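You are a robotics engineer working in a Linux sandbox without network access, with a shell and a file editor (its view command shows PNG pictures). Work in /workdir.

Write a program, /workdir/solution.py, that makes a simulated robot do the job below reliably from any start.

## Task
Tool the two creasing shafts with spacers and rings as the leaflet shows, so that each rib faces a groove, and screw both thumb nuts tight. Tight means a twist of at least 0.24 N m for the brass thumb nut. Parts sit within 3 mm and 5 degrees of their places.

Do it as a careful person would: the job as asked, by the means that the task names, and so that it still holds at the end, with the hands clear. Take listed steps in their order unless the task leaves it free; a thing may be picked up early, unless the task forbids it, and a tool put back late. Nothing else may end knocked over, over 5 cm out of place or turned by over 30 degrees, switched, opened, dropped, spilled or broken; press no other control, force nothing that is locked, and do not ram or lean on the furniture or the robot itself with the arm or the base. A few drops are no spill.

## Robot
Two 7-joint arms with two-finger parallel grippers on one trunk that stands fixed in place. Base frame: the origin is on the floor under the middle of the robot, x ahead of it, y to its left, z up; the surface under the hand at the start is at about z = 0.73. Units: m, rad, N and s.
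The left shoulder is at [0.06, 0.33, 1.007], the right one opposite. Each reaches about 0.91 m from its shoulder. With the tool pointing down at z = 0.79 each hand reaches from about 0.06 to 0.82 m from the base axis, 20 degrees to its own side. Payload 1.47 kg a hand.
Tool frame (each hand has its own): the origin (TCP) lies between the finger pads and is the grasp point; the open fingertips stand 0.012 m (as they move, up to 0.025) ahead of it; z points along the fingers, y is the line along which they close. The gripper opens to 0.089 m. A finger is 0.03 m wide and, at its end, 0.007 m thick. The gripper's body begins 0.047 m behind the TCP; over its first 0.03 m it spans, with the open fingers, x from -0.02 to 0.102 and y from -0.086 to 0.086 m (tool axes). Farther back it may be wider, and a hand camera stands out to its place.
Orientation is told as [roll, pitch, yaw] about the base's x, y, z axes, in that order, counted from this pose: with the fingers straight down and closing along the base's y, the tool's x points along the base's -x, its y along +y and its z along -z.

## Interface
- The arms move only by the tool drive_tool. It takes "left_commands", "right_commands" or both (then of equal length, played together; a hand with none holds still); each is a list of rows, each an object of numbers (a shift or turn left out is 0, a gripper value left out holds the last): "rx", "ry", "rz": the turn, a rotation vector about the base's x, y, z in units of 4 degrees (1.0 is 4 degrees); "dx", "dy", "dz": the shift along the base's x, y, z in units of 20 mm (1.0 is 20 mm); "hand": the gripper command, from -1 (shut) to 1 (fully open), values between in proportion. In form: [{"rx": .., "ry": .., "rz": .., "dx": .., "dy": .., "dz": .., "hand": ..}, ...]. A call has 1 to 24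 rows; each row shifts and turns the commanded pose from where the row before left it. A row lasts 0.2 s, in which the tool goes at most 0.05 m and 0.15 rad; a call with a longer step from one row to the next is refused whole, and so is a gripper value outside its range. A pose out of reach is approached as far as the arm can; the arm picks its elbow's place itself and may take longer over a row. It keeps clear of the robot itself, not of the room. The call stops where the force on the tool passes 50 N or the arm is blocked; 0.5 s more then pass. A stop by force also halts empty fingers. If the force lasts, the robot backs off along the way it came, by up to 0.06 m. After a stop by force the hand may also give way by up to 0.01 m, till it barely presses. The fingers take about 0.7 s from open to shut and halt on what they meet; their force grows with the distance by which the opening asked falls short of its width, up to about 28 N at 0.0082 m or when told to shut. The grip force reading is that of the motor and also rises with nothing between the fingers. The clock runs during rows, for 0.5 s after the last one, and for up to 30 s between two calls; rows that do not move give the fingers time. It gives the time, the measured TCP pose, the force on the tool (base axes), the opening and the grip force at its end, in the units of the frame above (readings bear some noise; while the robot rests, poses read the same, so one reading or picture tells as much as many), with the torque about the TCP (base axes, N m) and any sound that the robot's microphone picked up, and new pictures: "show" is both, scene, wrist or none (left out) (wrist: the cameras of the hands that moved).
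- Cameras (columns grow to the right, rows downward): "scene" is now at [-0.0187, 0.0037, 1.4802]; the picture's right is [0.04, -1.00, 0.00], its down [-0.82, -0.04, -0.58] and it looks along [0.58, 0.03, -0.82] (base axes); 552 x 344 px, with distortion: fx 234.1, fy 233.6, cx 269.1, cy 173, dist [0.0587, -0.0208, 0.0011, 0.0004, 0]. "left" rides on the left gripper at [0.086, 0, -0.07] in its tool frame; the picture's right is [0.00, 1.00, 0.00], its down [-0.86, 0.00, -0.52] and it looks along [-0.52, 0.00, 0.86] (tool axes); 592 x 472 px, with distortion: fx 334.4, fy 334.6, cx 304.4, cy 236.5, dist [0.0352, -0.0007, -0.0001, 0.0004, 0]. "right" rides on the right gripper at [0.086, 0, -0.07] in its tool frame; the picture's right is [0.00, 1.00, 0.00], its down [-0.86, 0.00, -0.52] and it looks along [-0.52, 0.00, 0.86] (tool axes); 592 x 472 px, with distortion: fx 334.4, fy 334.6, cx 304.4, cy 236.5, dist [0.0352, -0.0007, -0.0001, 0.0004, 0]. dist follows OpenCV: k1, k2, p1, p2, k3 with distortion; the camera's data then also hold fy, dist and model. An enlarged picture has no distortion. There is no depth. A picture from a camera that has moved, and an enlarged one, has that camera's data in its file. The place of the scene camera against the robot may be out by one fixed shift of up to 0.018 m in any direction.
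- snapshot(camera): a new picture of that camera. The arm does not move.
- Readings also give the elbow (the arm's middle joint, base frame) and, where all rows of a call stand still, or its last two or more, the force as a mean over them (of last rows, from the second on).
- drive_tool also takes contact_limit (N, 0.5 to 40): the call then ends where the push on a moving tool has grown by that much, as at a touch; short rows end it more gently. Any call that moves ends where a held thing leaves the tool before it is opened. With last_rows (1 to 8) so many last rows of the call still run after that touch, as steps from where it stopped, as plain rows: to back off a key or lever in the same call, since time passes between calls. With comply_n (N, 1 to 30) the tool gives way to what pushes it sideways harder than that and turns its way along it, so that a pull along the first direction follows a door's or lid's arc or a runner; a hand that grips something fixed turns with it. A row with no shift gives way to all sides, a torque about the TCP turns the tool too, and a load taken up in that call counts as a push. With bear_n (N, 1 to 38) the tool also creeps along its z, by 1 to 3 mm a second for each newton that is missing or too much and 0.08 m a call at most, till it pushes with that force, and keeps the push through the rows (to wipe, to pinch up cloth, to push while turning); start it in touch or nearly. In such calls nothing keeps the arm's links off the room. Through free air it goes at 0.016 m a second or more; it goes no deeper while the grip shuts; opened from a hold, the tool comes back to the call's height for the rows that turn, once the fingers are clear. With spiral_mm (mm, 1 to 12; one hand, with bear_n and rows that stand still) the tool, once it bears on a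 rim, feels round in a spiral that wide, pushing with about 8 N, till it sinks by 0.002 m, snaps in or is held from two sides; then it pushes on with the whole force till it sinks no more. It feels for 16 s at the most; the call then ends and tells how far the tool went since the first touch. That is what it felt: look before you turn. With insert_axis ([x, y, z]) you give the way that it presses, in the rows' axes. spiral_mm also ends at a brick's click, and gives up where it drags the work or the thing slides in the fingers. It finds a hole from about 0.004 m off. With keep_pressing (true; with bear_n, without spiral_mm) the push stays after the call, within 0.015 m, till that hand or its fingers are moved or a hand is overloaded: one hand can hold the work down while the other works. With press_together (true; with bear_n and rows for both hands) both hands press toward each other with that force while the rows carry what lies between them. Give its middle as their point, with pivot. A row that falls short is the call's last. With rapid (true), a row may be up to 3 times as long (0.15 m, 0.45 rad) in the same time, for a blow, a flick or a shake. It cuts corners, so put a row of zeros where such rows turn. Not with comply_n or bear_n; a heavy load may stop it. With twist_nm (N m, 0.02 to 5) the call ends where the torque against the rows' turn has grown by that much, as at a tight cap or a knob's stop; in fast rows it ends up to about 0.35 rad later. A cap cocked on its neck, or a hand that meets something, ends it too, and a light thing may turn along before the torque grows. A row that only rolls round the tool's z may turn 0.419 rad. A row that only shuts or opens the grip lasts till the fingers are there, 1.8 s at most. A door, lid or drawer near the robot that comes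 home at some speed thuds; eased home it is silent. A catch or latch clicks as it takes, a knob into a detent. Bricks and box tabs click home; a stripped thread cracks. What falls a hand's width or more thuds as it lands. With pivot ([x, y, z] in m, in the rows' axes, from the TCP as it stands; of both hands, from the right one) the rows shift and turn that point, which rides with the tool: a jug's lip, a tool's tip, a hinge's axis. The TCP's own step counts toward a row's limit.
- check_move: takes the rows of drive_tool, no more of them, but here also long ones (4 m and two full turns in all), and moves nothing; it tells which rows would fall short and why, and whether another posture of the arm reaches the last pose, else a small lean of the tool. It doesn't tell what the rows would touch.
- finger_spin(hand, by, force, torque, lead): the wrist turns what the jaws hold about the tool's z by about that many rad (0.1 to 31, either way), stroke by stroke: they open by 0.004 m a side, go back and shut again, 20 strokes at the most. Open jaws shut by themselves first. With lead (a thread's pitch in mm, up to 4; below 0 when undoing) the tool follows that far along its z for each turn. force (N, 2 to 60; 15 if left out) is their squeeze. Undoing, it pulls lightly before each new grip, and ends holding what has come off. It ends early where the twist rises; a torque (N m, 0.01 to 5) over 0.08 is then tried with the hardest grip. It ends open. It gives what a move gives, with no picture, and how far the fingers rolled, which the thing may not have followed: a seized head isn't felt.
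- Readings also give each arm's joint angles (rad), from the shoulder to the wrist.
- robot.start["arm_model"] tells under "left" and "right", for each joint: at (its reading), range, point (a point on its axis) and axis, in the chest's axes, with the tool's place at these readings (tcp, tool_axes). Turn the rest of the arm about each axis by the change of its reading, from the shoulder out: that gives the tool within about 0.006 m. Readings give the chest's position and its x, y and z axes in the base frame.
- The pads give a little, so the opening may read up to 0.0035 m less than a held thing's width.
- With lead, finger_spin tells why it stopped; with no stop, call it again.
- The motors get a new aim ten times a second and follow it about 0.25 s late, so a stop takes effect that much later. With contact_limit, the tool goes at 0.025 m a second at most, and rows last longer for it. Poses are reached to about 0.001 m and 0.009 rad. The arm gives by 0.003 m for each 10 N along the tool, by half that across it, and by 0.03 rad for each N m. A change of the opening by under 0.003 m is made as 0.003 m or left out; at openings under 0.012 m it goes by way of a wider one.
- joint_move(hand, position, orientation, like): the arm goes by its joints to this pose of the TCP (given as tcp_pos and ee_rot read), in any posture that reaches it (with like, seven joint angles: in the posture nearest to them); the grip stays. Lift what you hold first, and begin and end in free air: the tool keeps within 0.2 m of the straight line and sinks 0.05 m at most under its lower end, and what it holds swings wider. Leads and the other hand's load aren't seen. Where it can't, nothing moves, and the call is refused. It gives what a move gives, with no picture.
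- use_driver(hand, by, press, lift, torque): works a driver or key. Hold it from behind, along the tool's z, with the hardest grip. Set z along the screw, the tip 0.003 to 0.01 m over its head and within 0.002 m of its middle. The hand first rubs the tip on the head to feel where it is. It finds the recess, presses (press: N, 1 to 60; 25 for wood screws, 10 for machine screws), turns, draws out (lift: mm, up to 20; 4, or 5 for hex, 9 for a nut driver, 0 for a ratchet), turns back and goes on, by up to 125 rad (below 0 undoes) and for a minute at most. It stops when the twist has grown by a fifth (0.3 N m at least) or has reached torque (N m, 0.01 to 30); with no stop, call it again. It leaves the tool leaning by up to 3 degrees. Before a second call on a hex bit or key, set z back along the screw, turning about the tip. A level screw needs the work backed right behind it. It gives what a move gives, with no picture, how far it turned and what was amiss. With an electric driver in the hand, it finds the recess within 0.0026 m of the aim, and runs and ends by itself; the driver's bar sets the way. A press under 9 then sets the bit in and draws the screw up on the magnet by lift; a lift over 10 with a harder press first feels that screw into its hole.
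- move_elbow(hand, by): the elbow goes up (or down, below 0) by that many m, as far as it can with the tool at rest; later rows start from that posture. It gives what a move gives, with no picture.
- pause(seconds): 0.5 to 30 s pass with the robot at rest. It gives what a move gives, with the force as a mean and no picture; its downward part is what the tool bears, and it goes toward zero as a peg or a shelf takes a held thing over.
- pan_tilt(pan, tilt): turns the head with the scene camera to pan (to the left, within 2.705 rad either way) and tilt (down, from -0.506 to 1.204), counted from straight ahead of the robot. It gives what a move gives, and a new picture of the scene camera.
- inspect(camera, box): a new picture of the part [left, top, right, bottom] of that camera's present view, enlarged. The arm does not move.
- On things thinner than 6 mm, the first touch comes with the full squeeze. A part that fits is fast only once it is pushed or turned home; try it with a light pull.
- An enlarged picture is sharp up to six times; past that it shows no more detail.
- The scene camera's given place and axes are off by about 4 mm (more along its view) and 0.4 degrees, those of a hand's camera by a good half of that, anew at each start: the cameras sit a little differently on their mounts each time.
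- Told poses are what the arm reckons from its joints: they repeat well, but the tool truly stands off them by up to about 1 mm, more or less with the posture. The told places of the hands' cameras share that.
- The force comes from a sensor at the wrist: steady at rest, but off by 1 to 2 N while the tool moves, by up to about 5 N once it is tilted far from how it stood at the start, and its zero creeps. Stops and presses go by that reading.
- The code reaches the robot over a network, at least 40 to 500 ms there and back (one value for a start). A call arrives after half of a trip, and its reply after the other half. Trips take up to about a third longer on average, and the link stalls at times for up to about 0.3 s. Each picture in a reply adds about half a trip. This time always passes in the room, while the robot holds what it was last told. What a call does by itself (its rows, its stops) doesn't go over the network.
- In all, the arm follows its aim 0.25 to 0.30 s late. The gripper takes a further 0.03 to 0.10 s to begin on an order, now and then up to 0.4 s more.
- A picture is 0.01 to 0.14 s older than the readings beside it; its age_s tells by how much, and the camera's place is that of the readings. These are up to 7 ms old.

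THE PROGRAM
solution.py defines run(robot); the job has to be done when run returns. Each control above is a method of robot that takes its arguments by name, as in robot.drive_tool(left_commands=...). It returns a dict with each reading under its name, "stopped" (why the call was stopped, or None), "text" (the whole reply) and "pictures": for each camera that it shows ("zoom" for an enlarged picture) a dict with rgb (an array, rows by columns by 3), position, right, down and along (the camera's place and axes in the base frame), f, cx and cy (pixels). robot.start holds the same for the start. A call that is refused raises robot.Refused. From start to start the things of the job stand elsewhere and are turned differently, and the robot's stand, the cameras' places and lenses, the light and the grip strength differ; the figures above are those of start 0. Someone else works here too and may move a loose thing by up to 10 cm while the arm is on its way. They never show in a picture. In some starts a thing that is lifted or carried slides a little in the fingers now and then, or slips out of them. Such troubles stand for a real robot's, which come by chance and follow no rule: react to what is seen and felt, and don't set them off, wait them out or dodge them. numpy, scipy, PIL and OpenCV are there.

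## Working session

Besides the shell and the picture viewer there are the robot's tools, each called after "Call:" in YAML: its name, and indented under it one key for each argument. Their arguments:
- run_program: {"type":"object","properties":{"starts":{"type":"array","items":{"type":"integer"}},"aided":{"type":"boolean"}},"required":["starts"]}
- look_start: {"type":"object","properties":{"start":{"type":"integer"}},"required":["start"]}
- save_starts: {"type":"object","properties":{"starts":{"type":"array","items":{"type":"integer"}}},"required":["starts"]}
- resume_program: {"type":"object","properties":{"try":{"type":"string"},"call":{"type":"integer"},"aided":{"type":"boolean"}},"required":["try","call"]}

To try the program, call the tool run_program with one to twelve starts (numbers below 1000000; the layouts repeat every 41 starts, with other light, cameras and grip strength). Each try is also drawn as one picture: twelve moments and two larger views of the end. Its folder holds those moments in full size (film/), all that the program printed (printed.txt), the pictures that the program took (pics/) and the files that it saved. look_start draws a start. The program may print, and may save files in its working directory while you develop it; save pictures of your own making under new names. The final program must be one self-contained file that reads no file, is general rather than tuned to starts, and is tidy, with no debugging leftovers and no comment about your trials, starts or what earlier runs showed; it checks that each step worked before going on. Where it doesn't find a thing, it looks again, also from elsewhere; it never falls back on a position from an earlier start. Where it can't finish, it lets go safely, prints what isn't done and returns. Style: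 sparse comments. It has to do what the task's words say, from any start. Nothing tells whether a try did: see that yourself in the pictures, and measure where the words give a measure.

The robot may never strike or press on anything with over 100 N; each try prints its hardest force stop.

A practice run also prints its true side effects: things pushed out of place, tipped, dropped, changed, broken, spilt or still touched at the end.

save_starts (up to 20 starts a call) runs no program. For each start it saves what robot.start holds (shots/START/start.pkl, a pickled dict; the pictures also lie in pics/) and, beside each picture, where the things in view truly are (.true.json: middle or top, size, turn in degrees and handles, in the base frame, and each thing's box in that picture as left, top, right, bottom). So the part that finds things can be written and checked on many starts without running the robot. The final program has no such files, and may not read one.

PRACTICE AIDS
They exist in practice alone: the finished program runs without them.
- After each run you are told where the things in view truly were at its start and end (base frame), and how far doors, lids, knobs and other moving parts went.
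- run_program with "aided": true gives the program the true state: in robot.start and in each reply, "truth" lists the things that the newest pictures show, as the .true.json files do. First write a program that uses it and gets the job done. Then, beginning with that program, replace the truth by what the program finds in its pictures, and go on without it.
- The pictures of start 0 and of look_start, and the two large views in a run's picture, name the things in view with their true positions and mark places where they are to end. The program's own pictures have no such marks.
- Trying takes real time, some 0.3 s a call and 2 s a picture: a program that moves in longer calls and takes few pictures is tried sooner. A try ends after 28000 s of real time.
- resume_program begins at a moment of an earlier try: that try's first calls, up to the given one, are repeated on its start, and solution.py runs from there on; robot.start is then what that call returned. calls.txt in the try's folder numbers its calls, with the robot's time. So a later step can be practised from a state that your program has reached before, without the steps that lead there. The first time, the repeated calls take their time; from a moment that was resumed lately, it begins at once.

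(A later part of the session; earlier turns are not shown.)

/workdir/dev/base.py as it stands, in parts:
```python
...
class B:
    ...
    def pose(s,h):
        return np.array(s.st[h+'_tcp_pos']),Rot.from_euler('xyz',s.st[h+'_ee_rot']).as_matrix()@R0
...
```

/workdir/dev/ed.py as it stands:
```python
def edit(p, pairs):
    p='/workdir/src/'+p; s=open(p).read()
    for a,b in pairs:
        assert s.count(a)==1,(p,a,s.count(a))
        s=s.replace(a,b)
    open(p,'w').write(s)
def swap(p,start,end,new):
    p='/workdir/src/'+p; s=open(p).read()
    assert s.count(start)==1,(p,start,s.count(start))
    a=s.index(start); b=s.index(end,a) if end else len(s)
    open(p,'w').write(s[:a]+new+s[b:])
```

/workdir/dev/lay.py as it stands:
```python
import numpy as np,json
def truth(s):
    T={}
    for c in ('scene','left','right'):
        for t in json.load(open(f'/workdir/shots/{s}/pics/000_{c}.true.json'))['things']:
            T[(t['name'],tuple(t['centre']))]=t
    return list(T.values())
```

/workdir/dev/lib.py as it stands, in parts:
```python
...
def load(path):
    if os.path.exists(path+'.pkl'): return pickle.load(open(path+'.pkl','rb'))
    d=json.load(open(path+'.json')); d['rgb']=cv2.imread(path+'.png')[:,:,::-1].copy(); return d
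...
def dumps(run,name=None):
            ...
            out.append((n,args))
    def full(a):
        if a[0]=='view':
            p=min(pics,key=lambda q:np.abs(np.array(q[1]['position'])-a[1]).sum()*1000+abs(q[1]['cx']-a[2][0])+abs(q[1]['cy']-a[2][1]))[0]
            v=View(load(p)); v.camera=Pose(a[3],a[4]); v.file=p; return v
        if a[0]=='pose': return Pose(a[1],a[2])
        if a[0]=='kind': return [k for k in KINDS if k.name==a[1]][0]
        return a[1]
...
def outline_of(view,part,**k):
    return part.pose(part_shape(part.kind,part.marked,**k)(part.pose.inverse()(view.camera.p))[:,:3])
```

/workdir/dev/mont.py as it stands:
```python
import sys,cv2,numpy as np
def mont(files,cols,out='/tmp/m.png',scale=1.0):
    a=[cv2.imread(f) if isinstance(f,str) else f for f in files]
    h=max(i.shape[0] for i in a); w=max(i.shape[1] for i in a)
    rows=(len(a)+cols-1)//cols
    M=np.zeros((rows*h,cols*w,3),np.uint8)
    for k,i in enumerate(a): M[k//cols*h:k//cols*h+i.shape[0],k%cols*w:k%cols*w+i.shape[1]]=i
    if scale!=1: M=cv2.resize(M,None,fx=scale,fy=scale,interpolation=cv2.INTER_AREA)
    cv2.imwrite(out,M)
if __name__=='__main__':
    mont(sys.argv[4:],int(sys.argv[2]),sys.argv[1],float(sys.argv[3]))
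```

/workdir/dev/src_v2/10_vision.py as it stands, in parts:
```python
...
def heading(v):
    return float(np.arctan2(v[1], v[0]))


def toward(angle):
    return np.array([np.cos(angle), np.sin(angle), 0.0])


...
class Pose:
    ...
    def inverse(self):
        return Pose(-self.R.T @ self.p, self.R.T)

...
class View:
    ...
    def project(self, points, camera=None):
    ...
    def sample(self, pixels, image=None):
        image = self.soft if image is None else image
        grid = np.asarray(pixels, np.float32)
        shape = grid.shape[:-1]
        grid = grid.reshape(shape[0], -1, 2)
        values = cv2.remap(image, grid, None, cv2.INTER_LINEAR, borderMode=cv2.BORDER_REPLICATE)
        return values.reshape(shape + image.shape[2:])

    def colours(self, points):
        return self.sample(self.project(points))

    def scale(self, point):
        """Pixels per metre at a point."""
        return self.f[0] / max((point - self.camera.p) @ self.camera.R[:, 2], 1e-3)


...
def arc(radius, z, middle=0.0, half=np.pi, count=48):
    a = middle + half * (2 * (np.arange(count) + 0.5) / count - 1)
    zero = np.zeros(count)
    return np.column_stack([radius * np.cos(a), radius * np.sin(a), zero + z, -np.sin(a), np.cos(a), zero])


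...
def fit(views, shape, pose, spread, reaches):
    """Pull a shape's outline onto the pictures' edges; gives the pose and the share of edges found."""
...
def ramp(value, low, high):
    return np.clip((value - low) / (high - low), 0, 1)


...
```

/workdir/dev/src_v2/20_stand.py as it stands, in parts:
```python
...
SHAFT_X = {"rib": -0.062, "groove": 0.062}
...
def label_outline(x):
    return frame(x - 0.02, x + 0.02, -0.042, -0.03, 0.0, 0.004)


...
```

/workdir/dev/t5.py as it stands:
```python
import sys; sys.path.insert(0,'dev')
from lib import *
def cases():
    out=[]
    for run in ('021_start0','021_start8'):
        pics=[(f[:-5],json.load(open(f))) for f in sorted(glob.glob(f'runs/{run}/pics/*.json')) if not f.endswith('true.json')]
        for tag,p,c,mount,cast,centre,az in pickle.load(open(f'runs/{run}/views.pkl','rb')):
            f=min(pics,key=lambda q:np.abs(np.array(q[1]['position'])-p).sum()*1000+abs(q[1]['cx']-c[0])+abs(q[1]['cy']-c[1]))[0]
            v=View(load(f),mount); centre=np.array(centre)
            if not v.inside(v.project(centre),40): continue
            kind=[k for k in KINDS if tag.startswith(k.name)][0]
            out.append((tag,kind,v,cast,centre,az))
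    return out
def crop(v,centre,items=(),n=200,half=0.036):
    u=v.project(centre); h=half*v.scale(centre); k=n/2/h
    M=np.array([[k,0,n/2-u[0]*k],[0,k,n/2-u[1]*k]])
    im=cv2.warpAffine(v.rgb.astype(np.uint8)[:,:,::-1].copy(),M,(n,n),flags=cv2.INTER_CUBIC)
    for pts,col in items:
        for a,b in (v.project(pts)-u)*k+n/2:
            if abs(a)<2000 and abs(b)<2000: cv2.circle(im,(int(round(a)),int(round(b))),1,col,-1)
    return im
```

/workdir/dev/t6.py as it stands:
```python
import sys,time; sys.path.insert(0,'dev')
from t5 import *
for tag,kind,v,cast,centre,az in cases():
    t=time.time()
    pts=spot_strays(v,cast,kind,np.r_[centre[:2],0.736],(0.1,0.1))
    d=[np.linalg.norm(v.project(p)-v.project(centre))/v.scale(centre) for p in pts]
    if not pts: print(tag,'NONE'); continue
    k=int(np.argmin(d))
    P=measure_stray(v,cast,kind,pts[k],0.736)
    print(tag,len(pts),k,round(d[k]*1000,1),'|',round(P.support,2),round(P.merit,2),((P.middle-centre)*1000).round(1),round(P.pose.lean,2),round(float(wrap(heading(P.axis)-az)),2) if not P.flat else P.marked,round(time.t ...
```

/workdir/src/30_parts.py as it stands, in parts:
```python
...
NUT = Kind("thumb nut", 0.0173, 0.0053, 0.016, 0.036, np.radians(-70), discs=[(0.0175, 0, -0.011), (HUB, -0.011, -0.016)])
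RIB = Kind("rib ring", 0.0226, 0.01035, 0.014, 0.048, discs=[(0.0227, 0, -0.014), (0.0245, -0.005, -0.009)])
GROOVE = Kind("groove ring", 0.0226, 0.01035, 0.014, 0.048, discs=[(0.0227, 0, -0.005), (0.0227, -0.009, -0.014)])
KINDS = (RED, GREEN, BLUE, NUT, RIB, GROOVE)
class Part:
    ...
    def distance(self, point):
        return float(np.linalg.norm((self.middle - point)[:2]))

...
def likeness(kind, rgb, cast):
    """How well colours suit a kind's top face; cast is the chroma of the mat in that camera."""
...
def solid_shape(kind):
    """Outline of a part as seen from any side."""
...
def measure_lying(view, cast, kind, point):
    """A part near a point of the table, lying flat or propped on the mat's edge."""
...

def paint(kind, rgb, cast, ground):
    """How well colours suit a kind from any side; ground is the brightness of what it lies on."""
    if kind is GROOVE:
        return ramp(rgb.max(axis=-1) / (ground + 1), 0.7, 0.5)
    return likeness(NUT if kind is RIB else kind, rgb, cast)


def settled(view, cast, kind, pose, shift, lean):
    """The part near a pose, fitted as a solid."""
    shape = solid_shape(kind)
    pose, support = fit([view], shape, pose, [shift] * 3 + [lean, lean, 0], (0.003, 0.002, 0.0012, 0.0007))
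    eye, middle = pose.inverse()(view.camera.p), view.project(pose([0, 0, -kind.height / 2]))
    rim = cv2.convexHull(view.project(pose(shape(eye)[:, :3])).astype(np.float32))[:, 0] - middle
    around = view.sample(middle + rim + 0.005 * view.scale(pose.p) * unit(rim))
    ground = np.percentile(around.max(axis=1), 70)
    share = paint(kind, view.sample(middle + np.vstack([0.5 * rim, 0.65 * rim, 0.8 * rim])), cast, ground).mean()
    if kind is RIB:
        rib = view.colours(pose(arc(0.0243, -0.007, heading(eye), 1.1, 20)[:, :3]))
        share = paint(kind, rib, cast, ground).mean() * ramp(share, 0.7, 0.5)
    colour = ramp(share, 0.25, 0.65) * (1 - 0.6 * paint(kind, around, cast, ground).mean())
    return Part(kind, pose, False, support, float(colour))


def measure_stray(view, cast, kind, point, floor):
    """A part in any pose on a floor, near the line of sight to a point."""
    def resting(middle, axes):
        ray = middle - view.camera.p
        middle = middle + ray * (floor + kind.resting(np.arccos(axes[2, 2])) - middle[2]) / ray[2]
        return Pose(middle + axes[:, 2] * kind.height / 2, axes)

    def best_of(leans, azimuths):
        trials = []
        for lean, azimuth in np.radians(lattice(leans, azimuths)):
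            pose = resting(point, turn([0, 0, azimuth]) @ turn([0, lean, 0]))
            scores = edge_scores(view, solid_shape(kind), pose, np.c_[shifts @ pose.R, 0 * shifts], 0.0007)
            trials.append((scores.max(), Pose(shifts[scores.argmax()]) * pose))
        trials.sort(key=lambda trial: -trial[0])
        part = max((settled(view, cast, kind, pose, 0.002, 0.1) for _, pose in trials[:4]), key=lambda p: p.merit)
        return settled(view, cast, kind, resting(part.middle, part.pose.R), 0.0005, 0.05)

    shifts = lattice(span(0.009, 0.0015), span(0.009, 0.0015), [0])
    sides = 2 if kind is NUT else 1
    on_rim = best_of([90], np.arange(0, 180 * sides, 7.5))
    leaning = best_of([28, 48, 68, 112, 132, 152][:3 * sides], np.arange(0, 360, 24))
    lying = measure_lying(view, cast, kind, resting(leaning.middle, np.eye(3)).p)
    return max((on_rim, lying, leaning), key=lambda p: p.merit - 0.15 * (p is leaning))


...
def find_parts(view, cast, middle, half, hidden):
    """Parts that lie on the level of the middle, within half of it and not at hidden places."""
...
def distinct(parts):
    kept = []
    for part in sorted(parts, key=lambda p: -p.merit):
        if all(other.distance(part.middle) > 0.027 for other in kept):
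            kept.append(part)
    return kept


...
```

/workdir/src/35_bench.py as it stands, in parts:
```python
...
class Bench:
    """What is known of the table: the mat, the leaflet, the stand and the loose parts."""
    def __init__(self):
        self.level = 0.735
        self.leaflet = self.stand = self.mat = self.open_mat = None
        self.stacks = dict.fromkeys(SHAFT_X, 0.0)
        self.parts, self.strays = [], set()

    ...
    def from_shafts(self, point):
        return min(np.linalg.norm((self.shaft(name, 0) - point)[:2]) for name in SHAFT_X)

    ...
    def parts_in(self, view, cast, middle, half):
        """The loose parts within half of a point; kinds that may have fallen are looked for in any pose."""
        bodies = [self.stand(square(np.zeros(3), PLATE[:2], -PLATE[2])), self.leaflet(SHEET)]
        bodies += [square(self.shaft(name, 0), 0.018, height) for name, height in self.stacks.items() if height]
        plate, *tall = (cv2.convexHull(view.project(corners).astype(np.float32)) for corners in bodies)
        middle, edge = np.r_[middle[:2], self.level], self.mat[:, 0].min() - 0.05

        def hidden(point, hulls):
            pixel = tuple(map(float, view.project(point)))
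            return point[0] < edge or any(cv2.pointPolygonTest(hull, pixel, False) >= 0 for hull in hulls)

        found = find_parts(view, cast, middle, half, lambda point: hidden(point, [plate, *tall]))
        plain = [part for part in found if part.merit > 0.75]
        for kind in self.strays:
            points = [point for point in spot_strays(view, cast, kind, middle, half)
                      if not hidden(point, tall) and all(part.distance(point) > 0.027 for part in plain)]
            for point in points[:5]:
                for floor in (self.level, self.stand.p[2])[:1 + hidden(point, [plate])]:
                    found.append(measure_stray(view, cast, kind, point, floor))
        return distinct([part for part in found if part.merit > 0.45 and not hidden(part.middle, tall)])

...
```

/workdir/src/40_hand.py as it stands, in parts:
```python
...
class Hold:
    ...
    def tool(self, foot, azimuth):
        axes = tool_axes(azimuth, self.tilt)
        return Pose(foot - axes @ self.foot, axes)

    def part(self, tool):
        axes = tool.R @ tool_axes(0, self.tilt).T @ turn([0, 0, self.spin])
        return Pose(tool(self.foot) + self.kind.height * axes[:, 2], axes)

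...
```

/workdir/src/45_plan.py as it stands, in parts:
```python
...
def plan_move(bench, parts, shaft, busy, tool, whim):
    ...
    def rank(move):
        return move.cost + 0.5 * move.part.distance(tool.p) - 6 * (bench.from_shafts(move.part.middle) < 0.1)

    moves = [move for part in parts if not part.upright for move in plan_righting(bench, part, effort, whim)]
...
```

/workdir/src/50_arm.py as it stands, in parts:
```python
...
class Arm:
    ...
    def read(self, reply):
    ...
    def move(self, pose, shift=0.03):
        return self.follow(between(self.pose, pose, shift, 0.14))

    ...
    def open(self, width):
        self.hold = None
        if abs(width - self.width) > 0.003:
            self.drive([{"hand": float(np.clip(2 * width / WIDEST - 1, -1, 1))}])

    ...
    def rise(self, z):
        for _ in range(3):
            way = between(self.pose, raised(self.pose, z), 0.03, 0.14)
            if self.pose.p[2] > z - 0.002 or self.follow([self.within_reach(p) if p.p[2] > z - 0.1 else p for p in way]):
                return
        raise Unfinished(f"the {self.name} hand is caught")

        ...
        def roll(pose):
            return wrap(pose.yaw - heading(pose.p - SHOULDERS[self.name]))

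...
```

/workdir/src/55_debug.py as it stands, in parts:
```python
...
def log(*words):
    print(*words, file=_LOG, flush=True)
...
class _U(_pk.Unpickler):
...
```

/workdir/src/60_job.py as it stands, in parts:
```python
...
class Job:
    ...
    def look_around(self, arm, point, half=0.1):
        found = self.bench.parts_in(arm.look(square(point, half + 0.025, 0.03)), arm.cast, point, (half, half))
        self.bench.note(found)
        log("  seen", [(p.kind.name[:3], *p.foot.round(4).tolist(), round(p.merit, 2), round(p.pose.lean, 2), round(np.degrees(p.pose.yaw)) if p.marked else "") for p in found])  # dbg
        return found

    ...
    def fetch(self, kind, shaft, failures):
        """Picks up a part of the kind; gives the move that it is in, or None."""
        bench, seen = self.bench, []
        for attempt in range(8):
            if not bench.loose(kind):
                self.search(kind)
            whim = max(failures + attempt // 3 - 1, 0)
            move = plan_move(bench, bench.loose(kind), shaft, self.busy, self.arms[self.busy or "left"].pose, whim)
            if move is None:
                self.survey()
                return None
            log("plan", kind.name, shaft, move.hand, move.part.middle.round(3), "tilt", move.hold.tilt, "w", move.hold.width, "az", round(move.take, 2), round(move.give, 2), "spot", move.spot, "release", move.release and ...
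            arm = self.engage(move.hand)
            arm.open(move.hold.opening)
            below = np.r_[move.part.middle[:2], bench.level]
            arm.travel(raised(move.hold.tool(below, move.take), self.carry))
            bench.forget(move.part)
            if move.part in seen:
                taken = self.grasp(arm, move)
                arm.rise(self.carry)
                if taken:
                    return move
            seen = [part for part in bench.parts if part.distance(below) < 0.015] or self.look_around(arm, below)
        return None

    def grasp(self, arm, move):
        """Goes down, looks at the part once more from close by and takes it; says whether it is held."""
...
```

```bash
cd /workdir/dev && (python3 t4.py 0 20 > /tmp/a.txt &  python3 t4.py 20 40 > /tmp/b.txt; wait); cat /tmp/a.txt /tmp/b.txt | grep -c FAIL;  cat /tmp/a.txt /tmp/b.txt | grep -o "([0-9.]*)" | tr -d '()' | sort -n | tail -12 | tr '\n' ' '; cat /tmp/a.txt /tmp/b.txt | grep -o ">" | wc -l
cat > t8.py <<'E'
from t5 import *
import time,base64,zlib,io
def state(run,step):
    L=[l.split() for l in open(f'/workdir/runs/{run}/states.txt')]
    return [(int(n.split('_')[2][:-4]),b) for n,b in L]
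from lib import _U
run=sys.argv[1]
ims=[]
S=state(run,0)
for n,(view,cast,middle,half,*_) in dumps(run,'find_parts'):
    num=int(os.path.basename(view.file)[:3])
    blob=([b for c,b in S if c*1.1<=num] or [S[0][1]])[-1]
    d=_U(io.BytesIO(zlib.decompress(base64.b64decode(blob)))).load()
    b=Bench(); b.__dict__.update(d['bench'])
    b.strays=set(); base=b.parts_in(view,cast,middle,half)
    b.strays=set(KINDS); t=time.time(); full=b.parts_in(view,cast,middle,half); t=time.time()-t
    new=[p for p in full if not any(q.kind is p.kind and q.distance(p.middle)<0.004 and q.upright==p.upright for q in base)]
    for p in new:
        print(run,num,p.kind.name,p.middle.round(3),round(p.pose.lean,2),round(p.support,2),round(p.merit,2),round(t,1),flush=True)
        ims.append(crop(view,p.middle,[(p.pose(solid_shape(p.kind)(p.pose.inverse()(view.camera.p))[:,:3]),(255,0,255))],160,0.045))
pickle.dump(ims,open(f'/tmp/fp_{run}.pkl','wb'))
E
cd ..; (for s in 20 2 39; do python3 dev/t8.py 022_start$s; done > /tmp/a.txt 2>&1 & for s in 31 17 21; do python3 dev/t8.py 022_start$s; done > /tmp/b.txt 2>&1; wait); cat /tmp/a.txt /tmp/b.txt | cut -c5-
```

```text
0
4.7 7.2 8.7 3
start20 23 red spacer [ 0.605 -0.393  0.753] 1.09 0.78 0.56 3.4
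start20 23 rib ring [ 0.7   -0.38   0.759] 1.16 0.48 0.48 3.4
start20 24 groove ring [0.636 0.143 0.757] 0.84 0.62 0.6 11.1
start20 24 rib ring [0.634 0.102 0.777] 0.81 0.59 0.59 11.1
start20 24 blue spacer [ 0.635 -0.057  0.773] 1.64 0.65 0.52 11.1
start20 24 groove ring [0.696 0.11  0.778] 1.57 0.6 0.5 11.1
start20 24 blue spacer [0.624 0.072 0.774] 0.84 0.59 0.46 11.1
start20 24 blue spacer [0.642 0.016 0.754] 0.84 0.56 0.45 11.1
start20 27 blue spacer [ 0.732 -0.013  0.752] 1.57 0.82 0.53 8.1
start20 27 groove ring [ 0.78  -0.018  0.758] 1.57 0.64 0.52 8.1
start20 27 groove ring [0.695 0.11  0.778] 1.57 0.6 0.49 8.1
start20 27 blue spacer [ 0.715 -0.06   0.753] 1.68 0.6 0.47 8.1
start20 111 thumb nut [0.655 0.108 0.773] 1.57 0.67 0.62 4.8
start20 138 thumb nut [0.649 0.11  0.774] 1.32 0.78 0.69 3.6
start20 201 blue spacer [ 0.721 -0.039  0.774] 1.29 0.63 0.59 5.6
start20 201 groove ring [ 0.678 -0.078  0.759] 1.22 0.62 0.56 5.6
start20 465 red spacer [0.579 0.108 0.752] 1.55 0.99 0.99 4.8
start20 465 blue spacer [0.652 0.086 0.754] 1.32 0.71 0.49 4.8
start20 23 red spacer [ 0.605 -0.393  0.753] 1.09 0.78 0.59 3.6
start20 24 groove ring [0.636 0.143 0.757] 0.84 0.62 0.6 12.2
start20 24 rib ring [0.634 0.102 0.777] 0.81 0.59 0.59 12.2
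start20 24 blue spacer [ 0.635 -0.057  0.773] 1.64 0.65 0.52 12.2
start20 24 groove ring [0.696 0.11  0.778] 1.57 0.6 0.5 12.2
start20 24 blue spacer [0.624 0.072 0.774] 0.84 0.59 0.46 12.2
start20 24 blue spacer [0.642 0.016 0.754] 0.84 0.56 0.45 12.2
start20 27 blue spacer [ 0.732 -0.013  0.752] 1.57 0.82 0.53 7.8
start20 27 groove ring [ 0.78  -0.018  0.758] 1.57 0.64 0.52 7.8
start20 27 groove ring [0.695 0.11  0.778] 1.57 0.6 0.49 7.8
start20 27 blue spacer [ 0.715 -0.06   0.753] 1.68 0.6 0.47 7.8
start20 23 red spacer [ 0.605 -0.393  0.753] 1.09 0.78 0.57 3.4
start20 24 groove ring [0.636 0.143 0.757] 0.84 0.62 0.6 12.0
start20 24 rib ring [0.634 0.102 0.777] 0.81 0.59 0.59 12.0
start20 24 blue spacer [ 0.635 -0.057  0.773] 1.64 0.65 0.52 12.0
start20 24 groove ring [0.696 0.11  0.778] 1.57 0.6 0.5 12.0
start20 24 blue spacer [0.624 0.072 0.774] 0.84 0.59 0.46 12.0
start20 24 blue spacer [0.642 0.016 0.754] 0.84 0.56 0.45 12.0
start20 27 blue spacer [ 0.732 -0.013  0.752] 1.57 0.82 0.53 8.4
start20 27 groove ring [ 0.78  -0.018  0.758] 1.57 0.64 0.52 8.4
start20 27 groove ring [0.695 0.11  0.778] 1.57 0.6 0.49 8.4
start20 27 blue spacer [ 0.715 -0.06   0.753] 1.68 0.6 0.47 8.4
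start20 488 red spacer [0.578 0.108 0.752] 1.59 0.83 0.83 6.3
start20 488 thumb nut [0.65  0.119 0.773] 1.53 0.75 0.51 6.3
start20 494 blue spacer [ 0.665 -0.058  0.754] 1.32 0.68 0.58 6.4
start20 494 blue spacer [0.67  0.097 0.773] 1.7 0.61 0.55 6.4
start20 494 red spacer [0.578 0.108 0.752] 1.53 0.53 0.53 6.4
start20 501 thumb nut [0.662 0.401 0.741] 0.01 0.84 0.84 4.3
start20 503 blue spacer [0.718 0.161 0.753] 1.69 0.68 0.52 3.5
start20 506 blue spacer [ 0.714 -0.067  0.773] 1.47 0.62 0.49 3.7
start20 509 blue spacer [ 0.688 -0.053  0.772] 1.55 0.6 0.46 6.0
start2 21 blue spacer [ 0.628 -0.193  0.775] 0.84 0.63 0.53 8.4
start2 21 groove ring [ 0.619 -0.008  0.778] 0.83 0.57 0.52 8.4
start2 21 blue spacer [0.655 0.012 0.753] 1.57 0.64 0.5 8.4
start2 21 groove ring [ 0.62  -0.062  0.778] 0.83 0.54 0.48 8.4
start2 23 groove ring [ 0.733 -0.427  0.759] 1.55 0.55 0.55 4.0
start2 23 rib ring [ 0.65  -0.532  0.758] 0.83 0.49 0.48 4.0
start2 24 groove ring [ 0.744 -0.264  0.742] 0.01 0.94 0.73 11.3
start2 24 blue spacer [ 0.646 -0.198  0.755] 0.84 0.65 0.52 11.3
start2 24 groove ring [ 0.716 -0.033  0.759] 1.57 0.61 0.49 11.3
start2 24 groove ring [ 0.693 -0.156  0.779] 1.56 0.55 0.46 11.3
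start2 24 blue spacer [0.655 0.012 0.753] 1.57 0.58 0.46 11.3
start2 24 groove ring [ 0.781 -0.044  0.759] 1.57 0.57 0.45 11.3
start2 29 blue spacer [ 0.658 -0.074  0.753] 1.53 0.93 0.74 1.2
start2 122 rib ring [0.699 0.224 0.739] 0.03 1.0 1.0 3.3
start2 122 blue spacer [0.502 0.173 0.745] 0.0 0.99 0.99 3.3
start2 122 rib ring [0.493 0.057 0.741] 0.01 0.98 0.98 3.3
start2 174 blue spacer [0.67  0.009 0.775] 1.15 0.73 0.57 3.8
start2 174 blue spacer [0.729 0.012 0.754] 1.67 0.53 0.47 3.8
start2 263 red spacer [0.536 0.308 0.74 ] 0.26 0.98 0.98 3.2
start2 313 groove ring [ 0.689 -0.226  0.76 ] 1.19 0.59 0.5 4.0
start2 313 blue spacer [ 0.734 -0.211  0.774] 1.66 0.67 0.47 4.0
start2 410 thumb nut [ 0.657 -0.036  0.774] 1.57 0.7 0.67 6.8
start2 410 blue spacer [ 0.661 -0.123  0.753] 1.62 0.65 0.53 6.8
start2 410 blue spacer [ 0.725 -0.089  0.775] 1.34 0.61 0.5 6.8
start2 410 blue spacer [0.728 0.004 0.755] 1.29 0.69 0.49 6.8
start39 21 groove ring [0.636 0.154 0.78 ] 1.57 0.59 0.5 5.9
start39 21 groove ring [0.565 0.145 0.759] 0.96 0.54 0.47 5.9
start39 24 blue spacer [0.665 0.163 0.774] 1.56 0.82 0.58 8.9
start39 24 blue spacer [0.759 0.074 0.773] 1.57 0.74 0.53 8.9
start39 24 groove ring [0.713 0.171 0.76 ] 1.57 0.6 0.45 8.9
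start39 78 green spacer [0.564 0.367 0.751] 0.03 0.95 0.76 0.5
start39 133 groove ring [0.569 0.193 0.781] 1.21 0.55 0.51 3.1
start31 25 rib ring [0.691 0.284 0.742] 0.01 0.9 0.9 3.2
start31 27 groove ring [ 0.785 -0.053  0.759] 1.61 0.58 0.48 6.9
start31 32 blue spacer [ 0.517 -0.042  0.775] 1.16 0.72 0.46 6.3
start31 41 blue spacer [0.615 0.226 0.746] 0.01 0.94 0.74 2.9
start31 70 groove ring [ 0.638 -0.272  0.753] 0.47 0.73 0.73 3.5
start31 201 groove ring [ 0.484 -0.376  0.752] 0.48 0.68 0.67 2.2
start31 224 red spacer [ 0.801 -0.318  0.741] 0.0 0.94 0.94 0.5
start31 289 blue spacer [ 0.656 -0.411  0.752] 1.59 0.84 0.84 1.2
start31 25 rib ring [0.691 0.284 0.742] 0.01 0.9 0.9 3.3
start31 296 groove ring [ 0.777 -0.05   0.759] 1.52 0.52 0.51 6.5
start31 25 rib ring [0.691 0.284 0.742] 0.01 0.9 0.9 3.3
start31 296 groove ring [ 0.777 -0.05   0.759] 1.52 0.52 0.51 6.6
start31 336 rib ring [ 0.432 -0.334  0.76 ] 1.18 0.49 0.49 4.2
start31 338 blue spacer [ 0.524 -0.117  0.774] 1.48 0.75 0.54 6.7
start31 343 groove ring [0.621 0.003 0.78 ] 1.24 0.54 0.47 4.0
start31 347 blue spacer [ 0.533 -0.111  0.775] 1.29 0.72 0.64 5.5
start31 347 blue spacer [ 0.517 -0.049  0.773] 1.6 0.72 0.57 5.5
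start31 347 groove ring [ 0.419 -0.018  0.76 ] 1.2 0.51 0.46 5.5
start31 351 red spacer [0.613 0.324 0.74 ] 0.0 0.9 0.9 4.4
start31 351 thumb nut [0.626 0.436 0.754] 1.45 0.65 0.52 4.4
start31 355 blue spacer [ 0.656 -0.411  0.753] 1.6 0.76 0.76 6.7
start31 355 thumb nut [ 0.676 -0.283  0.754] 1.67 0.59 0.47 6.7
start31 355 groove ring [ 0.843 -0.267  0.76 ] 1.21 0.5 0.47 6.7
start31 363 thumb nut [ 0.681 -0.012  0.774] 1.41 0.7 0.66 7.4
start31 363 blue spacer [ 0.65  -0.087  0.774] 1.66 0.69 0.55 7.4
start31 363 blue spacer [ 0.693 -0.078  0.754] 1.66 0.67 0.54 7.4
start31 363 blue spacer [ 0.734 -0.06   0.755] 1.78 0.7 0.47 7.4
start31 363 blue spacer [ 0.72  -0.006  0.754] 1.78 0.67 0.46 7.4
start17 23 thumb nut [ 0.352 -0.146  0.775] 1.75 0.89 0.68 8.3
start17 24 thumb nut [0.168 0.067 0.755] 1.31 0.55 0.51 4.3
start17 24 thumb nut [0.169 0.032 0.755] 1.31 0.54 0.51 4.3
start17 26 blue spacer [ 0.404 -0.145  0.753] 1.56 0.7 0.55 5.6
start17 26 blue spacer [ 0.506 -0.076  0.774] 1.66 0.64 0.49 5.6
start17 26 blue spacer [ 0.515 -0.139  0.773] 1.59 0.67 0.49 5.6
start17 31 thumb nut [0.42  0.111 0.742] 0.1 0.8 0.8 4.8
start17 117 blue spacer [ 0.312 -0.08   0.754] 1.61 0.71 0.54 2.7
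start17 195 thumb nut [ 0.363 -0.145  0.755] 2.01 0.72 0.62 5.3
start17 220 blue spacer [ 0.311 -0.079  0.753] 1.56 0.69 0.53 2.2
start17 294 groove ring [ 0.261 -0.689  0.76 ] 1.18 0.61 0.47 2.7
start17 295 groove ring [ 0.26  -0.473  0.757] 0.71 0.8 0.8 5.7
start17 295 blue spacer [ 0.323 -0.146  0.755] 1.37 0.78 0.56 5.7
start17 295 groove ring [ 0.285 -0.125  0.78 ] 1.15 0.58 0.55 5.7
start17 295 blue spacer [ 0.343 -0.124  0.756] 1.11 0.71 0.49 5.7
start17 296 groove ring [ 0.294 -0.129  0.76 ] 1.14 0.72 0.68 7.9
start17 296 blue spacer [ 0.323 -0.146  0.755] 1.37 0.75 0.53 7.9
start17 296 blue spacer [ 0.343 -0.123  0.756] 1.11 0.71 0.52 7.9
start17 296 thumb nut [0.174 0.05  0.755] 1.87 0.72 0.51 7.9
start17 297 red spacer [ 0.42  -0.637  0.753] 0.81 0.66 0.49 3.8
start17 297 red spacer [ 0.484 -0.686  0.753] 0.81 0.63 0.48 3.8
start17 298 thumb nut [ 0.362 -0.145  0.755] 1.4 0.68 0.6 3.0
start17 299 thumb nut [ 0.351 -0.141  0.774] 1.4 0.7 0.62 5.0
start17 299 blue spacer [ 0.506 -0.076  0.774] 1.65 0.68 0.54 5.0
start17 299 blue spacer [ 0.348 -0.076  0.774] 1.67 0.64 0.5 5.0
start17 302 thumb nut [ 0.237 -0.582  0.742] 0.01 0.74 0.74 2.8
start17 374 blue spacer [ 0.534 -0.156  0.773] 1.6 0.71 0.55 4.2
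start21 24 groove ring [0.585 0.148 0.778] 0.86 0.64 0.6 9.4
start21 24 groove ring [0.604 0.091 0.758] 0.85 0.61 0.55 9.4
start21 24 groove ring [ 0.606 -0.003  0.758] 0.85 0.78 0.46 9.4
start21 25 rib ring [0.697 0.325 0.742] 0.01 0.89 0.89 3.2
start21 27 blue spacer [ 0.699 -0.003  0.753] 1.57 0.81 0.51 9.0
start21 27 groove ring [ 0.744 -0.007  0.759] 1.57 0.62 0.5 9.0
start21 27 groove ring [0.662 0.119 0.779] 1.56 0.58 0.48 9.0
start21 27 blue spacer [ 0.685 -0.05   0.754] 1.68 0.61 0.46 9.0
start21 42 thumb nut [0.62  0.123 0.754] 1.53 0.78 0.64 2.9
start21 42 blue spacer [0.626 0.072 0.753] 1.53 0.59 0.45 2.9
start21 100 blue spacer [ 0.625 -0.051  0.773] 1.54 0.68 0.52 5.1
start21 100 blue spacer [0.611 0.083 0.775] 1.23 0.68 0.48 5.1
start21 100 blue spacer [0.613 0.016 0.775] 1.23 0.65 0.46 5.1
start21 127 red spacer [0.798 0.351 0.741] 0.01 0.97 0.97 1.1
start21 216 blue spacer [ 0.624 -0.295  0.747] 0.01 0.87 0.69 1.4
start21 291 thumb nut [ 0.725 -0.293  0.74 ] 0.02 0.82 0.75 2.8
start21 297 thumb nut [ 0.725 -0.292  0.739] 0.07 0.87 0.76 2.4
start21 389 thumb nut [0.723 0.454 0.742] 0.02 0.81 0.81 1.3
start21 415 blue spacer [ 0.639 -0.047  0.776] 1.14 0.69 0.52 2.1
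```

```bash
cd /workdir && python3 - <<'E'
import sys; sys.path.insert(0,'dev')
from lib import *
ims=pickle.load(open('/tmp/fp_022_start20.pkl','rb'))[:18]+pickle.load(open('/tmp/fp_022_start17.pkl','rb'))[:22]+pickle.load(open('/tmp/fp_022_start31.pkl','rb'))[4:24]
mont(ims,10)
E
```

```text
(no output)
```

View /tmp/m.png

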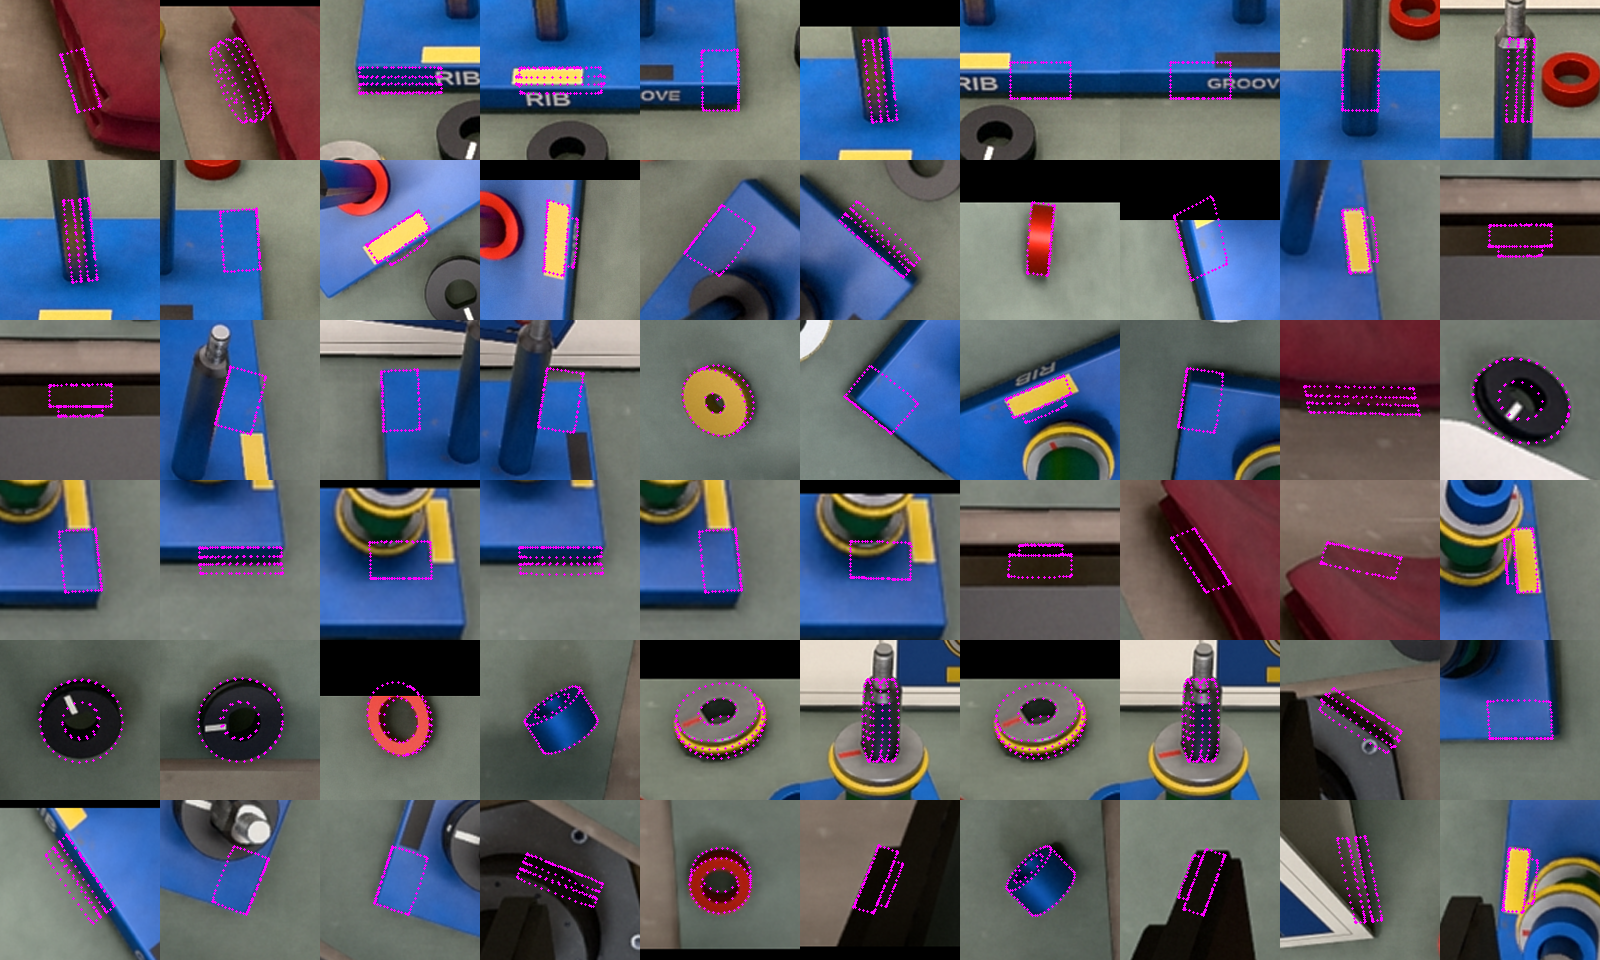

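```bash
cd /workdir && python3 - <<'E'
import sys; sys.path.insert(0,'/workdir/dev')
from ed import *
swap('30_parts.py','def paint(','def measure_stray','''def paint(kind, rgb, cast, ground):
    """How well colours suit a kind from any side; ground is the brightness of what it lies on."""
    light = rgb.max(axis=-1) / (ground + 1)
    if kind is GROOVE:
        return ramp(light, 0.7, 0.5)
    return likeness(NUT if kind is RIB else kind, rgb, cast) * ramp(light, 0.15, 0.3)


def settled(view, cast, kind, pose, shift, lean):
    """The part near a pose, fitted as a solid; its colour has to fill its outline and end there."""
    shape = solid_shape(kind)
    pose, support = fit([view], shape, pose, [shift] * 3 + [lean, lean, 0], (0.003, 0.002, 0.0012, 0.0007))
    eye, pixel = pose.inverse()(view.camera.p), 0.001 * view.scale(pose.p)
    rim = view.project(pose(shape(eye)[:, :3]))
    middle, (top, foot) = rim.mean(axis=0), view.project(pose([[0, 0, 0], [0, 0, -kind.height]]))
    sides = np.array([toward(heading(top - foot) + k * np.pi / 2)[:2] for k in range(4)])
    reach = ((rim - middle) @ sides.T).max(axis=0)
    across = np.linspace(-0.6, 0.6, 7)[:, None, None] * np.roll(sides * reach[:, None], 1, axis=0)
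    around = view.sample(middle + sides * (reach[:, None] + 4 * pixel) + across)
    ground = np.percentile(around.max(axis=-1), 70)
    inner = view.sample(middle + np.vstack([0.5 * (rim - middle), 0.75 * (rim - middle)]))
    share = paint(kind, inner, cast, ground).mean()
    if kind is RIB:
        rib = view.colours(pose(arc(0.0243, -0.007, heading(eye), 1.1, 20)[:, :3]))
        share = paint(kind, rib, cast, ground).mean() * ramp(share, 0.7, 0.5)
    spill = np.sort(paint(kind, around, cast, ground).mean(axis=0))[-2:].mean()
    return Part(kind, pose, False, support, float(ramp(share, 0.25, 0.65) * ramp(spill, 0.8, 0.1)))


''')
edit('35_bench.py',[
('''        plate, *tall =''','''        bodies += [self.stand(label_outline(x)[:, :3]) for x in SHAFT_X.values()]
        plate, *screens ='''),
('[plate, *tall]','[plate, *screens]'),('hidden(point, tall)','hidden(point, screens)'),('hidden(part.middle, tall)','hidden(part.middle, screens)')])
E
python3 dev/t6.py | awk '{print}' | cut -c1-90 | awk -F'|' '{split($2,a," "); if (a[2]<0.66) print}'
sed -i 's/^    for p in new:/    for p in [p for p in new if not (p.upright and p.merit>0.7)]:/' dev/t8.py
(for s in 20 2 39; do python3 dev/t8.py 022_start$s; done > /tmp/a.txt 2>&1 & for s in 31 17 21; do python3 dev/t8.py 022_start$s; done > /tmp/b.txt 2>&1; wait); cat /tmp/a.txt /tmp/b.txt | cut -c5-
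```

```text
groove ring side 2 0 0.2 | 0.84 0.16 [-0.3 -1.   0.4] 1.58 0.0 0.5
groove ring side 3 0 2.9 | 0.63 0.48 [ 1.9 -0.5  1.2] 1.47 0.02 0.5
groove ring side 4 1 2.9 | 0.71 0.52 [-1.1  4.6  1.2] 1.6 -0.0 0.5
thumb nut inverted 1 0 2.7 | 0.65 0.62 [-3.9 -1.8  4.7] 0.3 False 0.7
rib ring side 1 0 2.0 | 0.63 0.63 [-0.4  0.1  0.7] 1.58 3.13 0.5
groove ring side 4 0 4.0 | 0.41 0.26 [-5.6 -3.6  1.3] 1.51 -0.32 0.5
start20 23 rib ring [ 0.7   -0.38   0.759] 1.16 0.48 0.48 4.1
start20 24 groove ring [0.636 0.143 0.757] 0.84 0.62 0.49 11.9
start20 25 thumb nut [0.485 0.375 0.753] 2.31 0.54 0.54 7.0
start20 465 red spacer [0.579 0.108 0.752] 1.55 0.99 0.99 4.3
start20 24 groove ring [0.636 0.143 0.757] 0.84 0.62 0.49 10.7
start20 25 thumb nut [0.485 0.375 0.753] 2.31 0.54 0.54 5.6
start20 24 groove ring [0.636 0.143 0.757] 0.84 0.62 0.49 11.4
start20 25 thumb nut [0.485 0.375 0.753] 2.31 0.54 0.54 5.9
start20 482 thumb nut [ 0.476 -0.254  0.754] 1.94 0.76 0.48 4.1
start20 488 red spacer [0.578 0.108 0.752] 1.59 0.83 0.83 4.4
start20 488 blue spacer [0.67  0.126 0.773] 1.46 0.63 0.63 4.4
start20 488 thumb nut [0.498 0.14  0.754] 1.92 0.82 0.46 4.4
start20 494 blue spacer [0.67  0.097 0.773] 1.7 0.61 0.6 6.1
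start20 494 red spacer [0.578 0.108 0.752] 1.53 0.53 0.53 6.1
start20 494 blue spacer [ 0.657 -0.052  0.752] 1.56 0.62 0.52 6.1
start20 494 blue spacer [0.653 0.146 0.772] 1.61 0.51 0.5 6.1
start2 23 groove ring [ 0.733 -0.427  0.759] 1.55 0.55 0.55 3.2
start2 410 blue spacer [0.728 0.004 0.755] 1.29 0.69 0.68 6.7
start39 24 groove ring [0.706 0.177 0.76 ] 1.57 0.51 0.51 8.2
start39 228 thumb nut [ 0.437 -0.229  0.756] 1.88 0.58 0.47 2.1
start31 70 groove ring [ 0.638 -0.272  0.753] 0.47 0.73 0.73 3.8
start31 201 groove ring [ 0.484 -0.376  0.752] 0.48 0.68 0.68 1.0
start31 289 blue spacer [ 0.656 -0.411  0.752] 1.59 0.84 0.84 1.3
start31 296 groove ring [ 0.777 -0.05   0.759] 1.52 0.52 0.51 6.3
start31 296 groove ring [ 0.777 -0.05   0.759] 1.52 0.52 0.51 6.5
start31 338 thumb nut [ 0.427 -0.199  0.754] 1.3 0.79 0.72 5.8
start31 347 thumb nut [ 0.422 -0.069  0.754] 1.41 0.75 0.66 5.1
start31 355 blue spacer [ 0.656 -0.411  0.753] 1.6 0.76 0.76 6.0
start17 295 groove ring [ 0.26  -0.473  0.757] 0.71 0.8 0.8 4.2
start17 296 groove ring [ 0.294 -0.129  0.76 ] 1.14 0.72 0.5 6.2
start21 24 groove ring [0.585 0.148 0.778] 0.86 0.64 0.49 7.7
start21 216 blue spacer [ 0.624 -0.295  0.747] 0.01 0.87 0.69 1.2
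start21 297 thumb nut [ 0.724 -0.293  0.74 ] 0.01 0.74 0.64 2.6
```

```bash
cd /workdir && python3 - <<'E'
import sys; sys.path.insert(0,'/workdir/dev')
from ed import *
edit('30_parts.py',[
('''    around = view.sample(middle + sides * (reach[:, None] + 4 * pixel) + across)
''','''    edge, around = (view.sample(middle + sides * (reach[:, None] + out * pixel) + across) for out in (-2, 3))
'''),
('''    spill = np.sort(paint(kind, around, cast, ground).mean(axis=0))[-2:].mean()
''','''    alike = ramp(np.linalg.norm(np.log((edge + 10) / (around + 10)), axis=-1), 0.7, 0.35)
    spill = np.sort((alike * paint(kind, around, cast, ground)).mean(axis=0))[-2:].mean()
''')])
edit('35_bench.py',[
('''        self.parts, self.strays = [], set()''','''        self.parts, self.letdowns, self.strays = [], [], set()'''),
('''                      if not hidden(point, screens) and all(''','''                      if point[0] > edge + 0.045 and not hidden(point, screens) and all('''),
('''        return distinct([part for part in found if part.merit > 0.45 and not hidden(part.middle, screens)])
''','''        return distinct([part for part in found if self.credible(part) and not hidden(part.middle, screens)])

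    def credible(self, part):
        """A sighting has to be clearer where the part lies oddly, or where the hand has gone in vain."""
        vain = sum(other.kind is part.kind and other.distance(part.middle) < 0.015 for other in self.letdowns)
        return part.merit > (0.45 if part.upright else 0.52) + 0.1 * vain
''')])
edit('60_job.py',[
('''            if move.part in seen:
                taken = self.grasp(arm, move)
                arm.rise(self.carry)
                if taken:
                    return move
            seen = [part for part in bench.parts if part.distance(below) < 0.015] or self.look_around(arm, below)
''','''            tried = move.part in seen
            if tried:
                taken = self.grasp(arm, move)
                arm.rise(self.carry)
                if taken:
                    return move
            seen = [part for part in bench.parts if part.distance(below) < 0.015] or self.look_around(arm, below)
            if tried or all(part.distance(below) > 0.02 for part in seen):
                bench.letdowns.append(move.part)
''')])
edit('45_plan.py',[('''        return move.cost + 0.5 * move.part.distance(tool.p) - 6 * (bench.from_shafts(move.part.middle) < 0.1)
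''','''        part = move.part
        hemmed_in = part.upright and bench.from_shafts(part.middle) < 0.1
        return move.cost + 0.5 * part.distance(tool.p) + 20 * max(0.65 - part.merit, 0) - 6 * hemmed_in
''')])
s=open('dev/lib.py').read()
s=s.replace('''            p=min(pics,key=lambda q:np.abs(np.array(q[1]['position'])-a[1]).sum()*1000+abs(q[1]['cx']-a[2][0])+abs(q[1]['cy']-a[2][1]))[0]
''','''            cost=np.array([np.abs(np.array(q[1]['position'])-a[1]).sum()*1000+abs(q[1]['cx']-a[2][0])+abs(q[1]['cy']-a[2][1]) for q in pics])
            ks=np.flatnonzero(cost<cost.min()+1e-3); k=([i for i in ks if i>=last[0]] or [ks[-1]])[0]; last[0]=k; p=pics[k][0]
''').replace("    def full(a):","    last=[0]\n    def full(a):")
open('dev/lib.py','w').write(s)
E
python3 dev/t6.py | awk '{print}' | cut -c1-90 | awk -F'|' '{split($2,a," "); if (a[2]<0.66) print}'
(for s in 20 2 39; do python3 dev/t8.py 022_start$s; done > /tmp/a.txt 2>&1 & for s in 31 17 21; do python3 dev/t8.py 022_start$s; done > /tmp/b.txt 2>&1; wait); cat /tmp/a.txt /tmp/b.txt | cut -c5-
```

```text
thumb nut inverted 1 0 2.7 | 0.65 0.62 [-3.9 -1.8  4.7] 0.3 False 0.6
rib ring side 1 0 2.0 | 0.63 0.63 [-0.4  0.1  0.7] 1.58 3.13 0.4
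start20 27 blue spacer [ 0.693 -0.012  0.772] 1.59 0.71 0.65 7.8
start20 465 red spacer [0.579 0.108 0.752] 1.55 0.99 0.99 2.8
start20 469 red spacer [0.578 0.107 0.752] 1.61 0.81 0.81 7.4
start20 476 red spacer [0.578 0.107 0.752] 1.61 0.85 0.85 7.2
start20 488 red spacer [0.578 0.108 0.752] 1.59 0.83 0.83 2.5
start20 488 blue spacer [0.67  0.126 0.773] 1.46 0.63 0.62 2.5
start20 494 blue spacer [0.67  0.097 0.773] 1.7 0.61 0.55 4.1
start20 494 red spacer [0.578 0.108 0.752] 1.53 0.53 0.53 4.1
start2 23 groove ring [ 0.733 -0.427  0.759] 1.55 0.55 0.55 2.8
start2 410 blue spacer [0.728 0.004 0.755] 1.29 0.69 0.68 6.0
start31 70 groove ring [ 0.638 -0.272  0.753] 0.47 0.73 0.73 3.2
start31 201 groove ring [ 0.484 -0.376  0.752] 0.48 0.68 0.68 0.5
start31 289 blue spacer [ 0.656 -0.411  0.752] 1.59 0.84 0.84 1.1
start31 292 blue spacer [ 0.654 -0.411  0.753] 1.57 0.84 0.84 3.6
start31 295 blue spacer [ 0.653 -0.411  0.753] 1.57 0.85 0.85 2.5
start31 296 groove ring [ 0.777 -0.05   0.759] 1.52 0.52 0.52 6.1
start31 326 blue spacer [ 0.654 -0.412  0.753] 1.57 0.86 0.86 3.5
start31 329 blue spacer [ 0.653 -0.411  0.753] 1.57 0.85 0.85 2.5
start31 355 blue spacer [ 0.656 -0.411  0.753] 1.6 0.76 0.76 5.2
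start17 295 groove ring [ 0.26  -0.473  0.757] 0.71 0.8 0.8 3.6
start21 216 blue spacer [ 0.624 -0.295  0.747] 0.01 0.87 0.69 0.6
start21 297 thumb nut [ 0.724 -0.293  0.74 ] 0.01 0.74 0.64 2.2
```

```bash
cd /workdir && cat > /tmp/g.py <<'E'
import sys; sys.path.insert(0,'dev')
from t5 import *
ims=[]
for run,num,c in (('022_start2',23,(0.748,-0.435)),('022_start31',70,(0.636,-0.276)),('022_start31',201,(0.481,-0.377)),('022_start17',295,(0.26,-0.473))):
    for n,(view,cast,middle,half,*_) in dumps(run,'find_parts'):
        if int(os.path.basename(view.file)[:3])!=num: continue
        P=measure_lying(view,cast,GROOVE,np.r_[c,0.75])
        Q=measure_stray(view,cast,GROOVE,np.r_[c,0.743],0.736)
        F=[(p.kind.name,p.middle.round(3),round(p.merit,2)) for p in find_parts(view,cast,middle,half,lambda p:False) if p.distance(np.r_[c,0])<0.03]
        print(run,num,P.middle.round(4),round(P.pose.lean,2),round(P.support,2),round(P.merit,2),P.marked,'|',Q.middle.round(3),round(Q.pose.lean,2),round(Q.merit,2),F,middle,half)
        v=view; v.rgb=np.clip(v.rgb*2,0,255)
        ims+= [crop(view,P.middle,[],300,0.045),crop(view,P.middle,[(outline_of(view,P),(255,0,255))],300,0.045)]
        break
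mont(ims,4)
E
python3 /tmp/g.py
```

```text
022_start2 23 [ 0.7474 -0.435   0.7418] 0.02 0.93 0.38 True | [ 0.731 -0.426  0.76 ] 1.67 0.56 [('groove ring', array([ 0.748, -0.436,  0.741]), 0.38)] [ 0.78714977 -0.39811794  0.735     ] [0.14074875 0.16116667]
022_start31 70 [ 0.6357 -0.2787  0.741 ] 0.0 0.91 0.55 True | [ 0.636 -0.279  0.741] 0.0 0.55 [('groove ring', array([ 0.636, -0.279,  0.741]), 0.55)] [ 0.65255057 -0.19400365  0.73594718] (0.1, 0.1)
022_start31 201 [ 0.4801 -0.3785  0.7423] 0.01 0.94 0.33 True | [ 0.484 -0.376  0.752] 0.48 0.67 [('groove ring', array([ 0.48 , -0.378,  0.742]), 0.33)] [ 0.5116895  -0.30212368  0.73594718] (0.1, 0.1)
022_start17 295 [ 0.2654 -0.4813  0.7428] 0.41 0.72 0.38 True | [ 0.26  -0.473  0.756] 0.7 0.81 [('groove ring', array([ 0.266, -0.483,  0.742]), 0.58)] [ 0.16779669 -0.32344271  0.73634718] [0.17949207 0.202     ]
```

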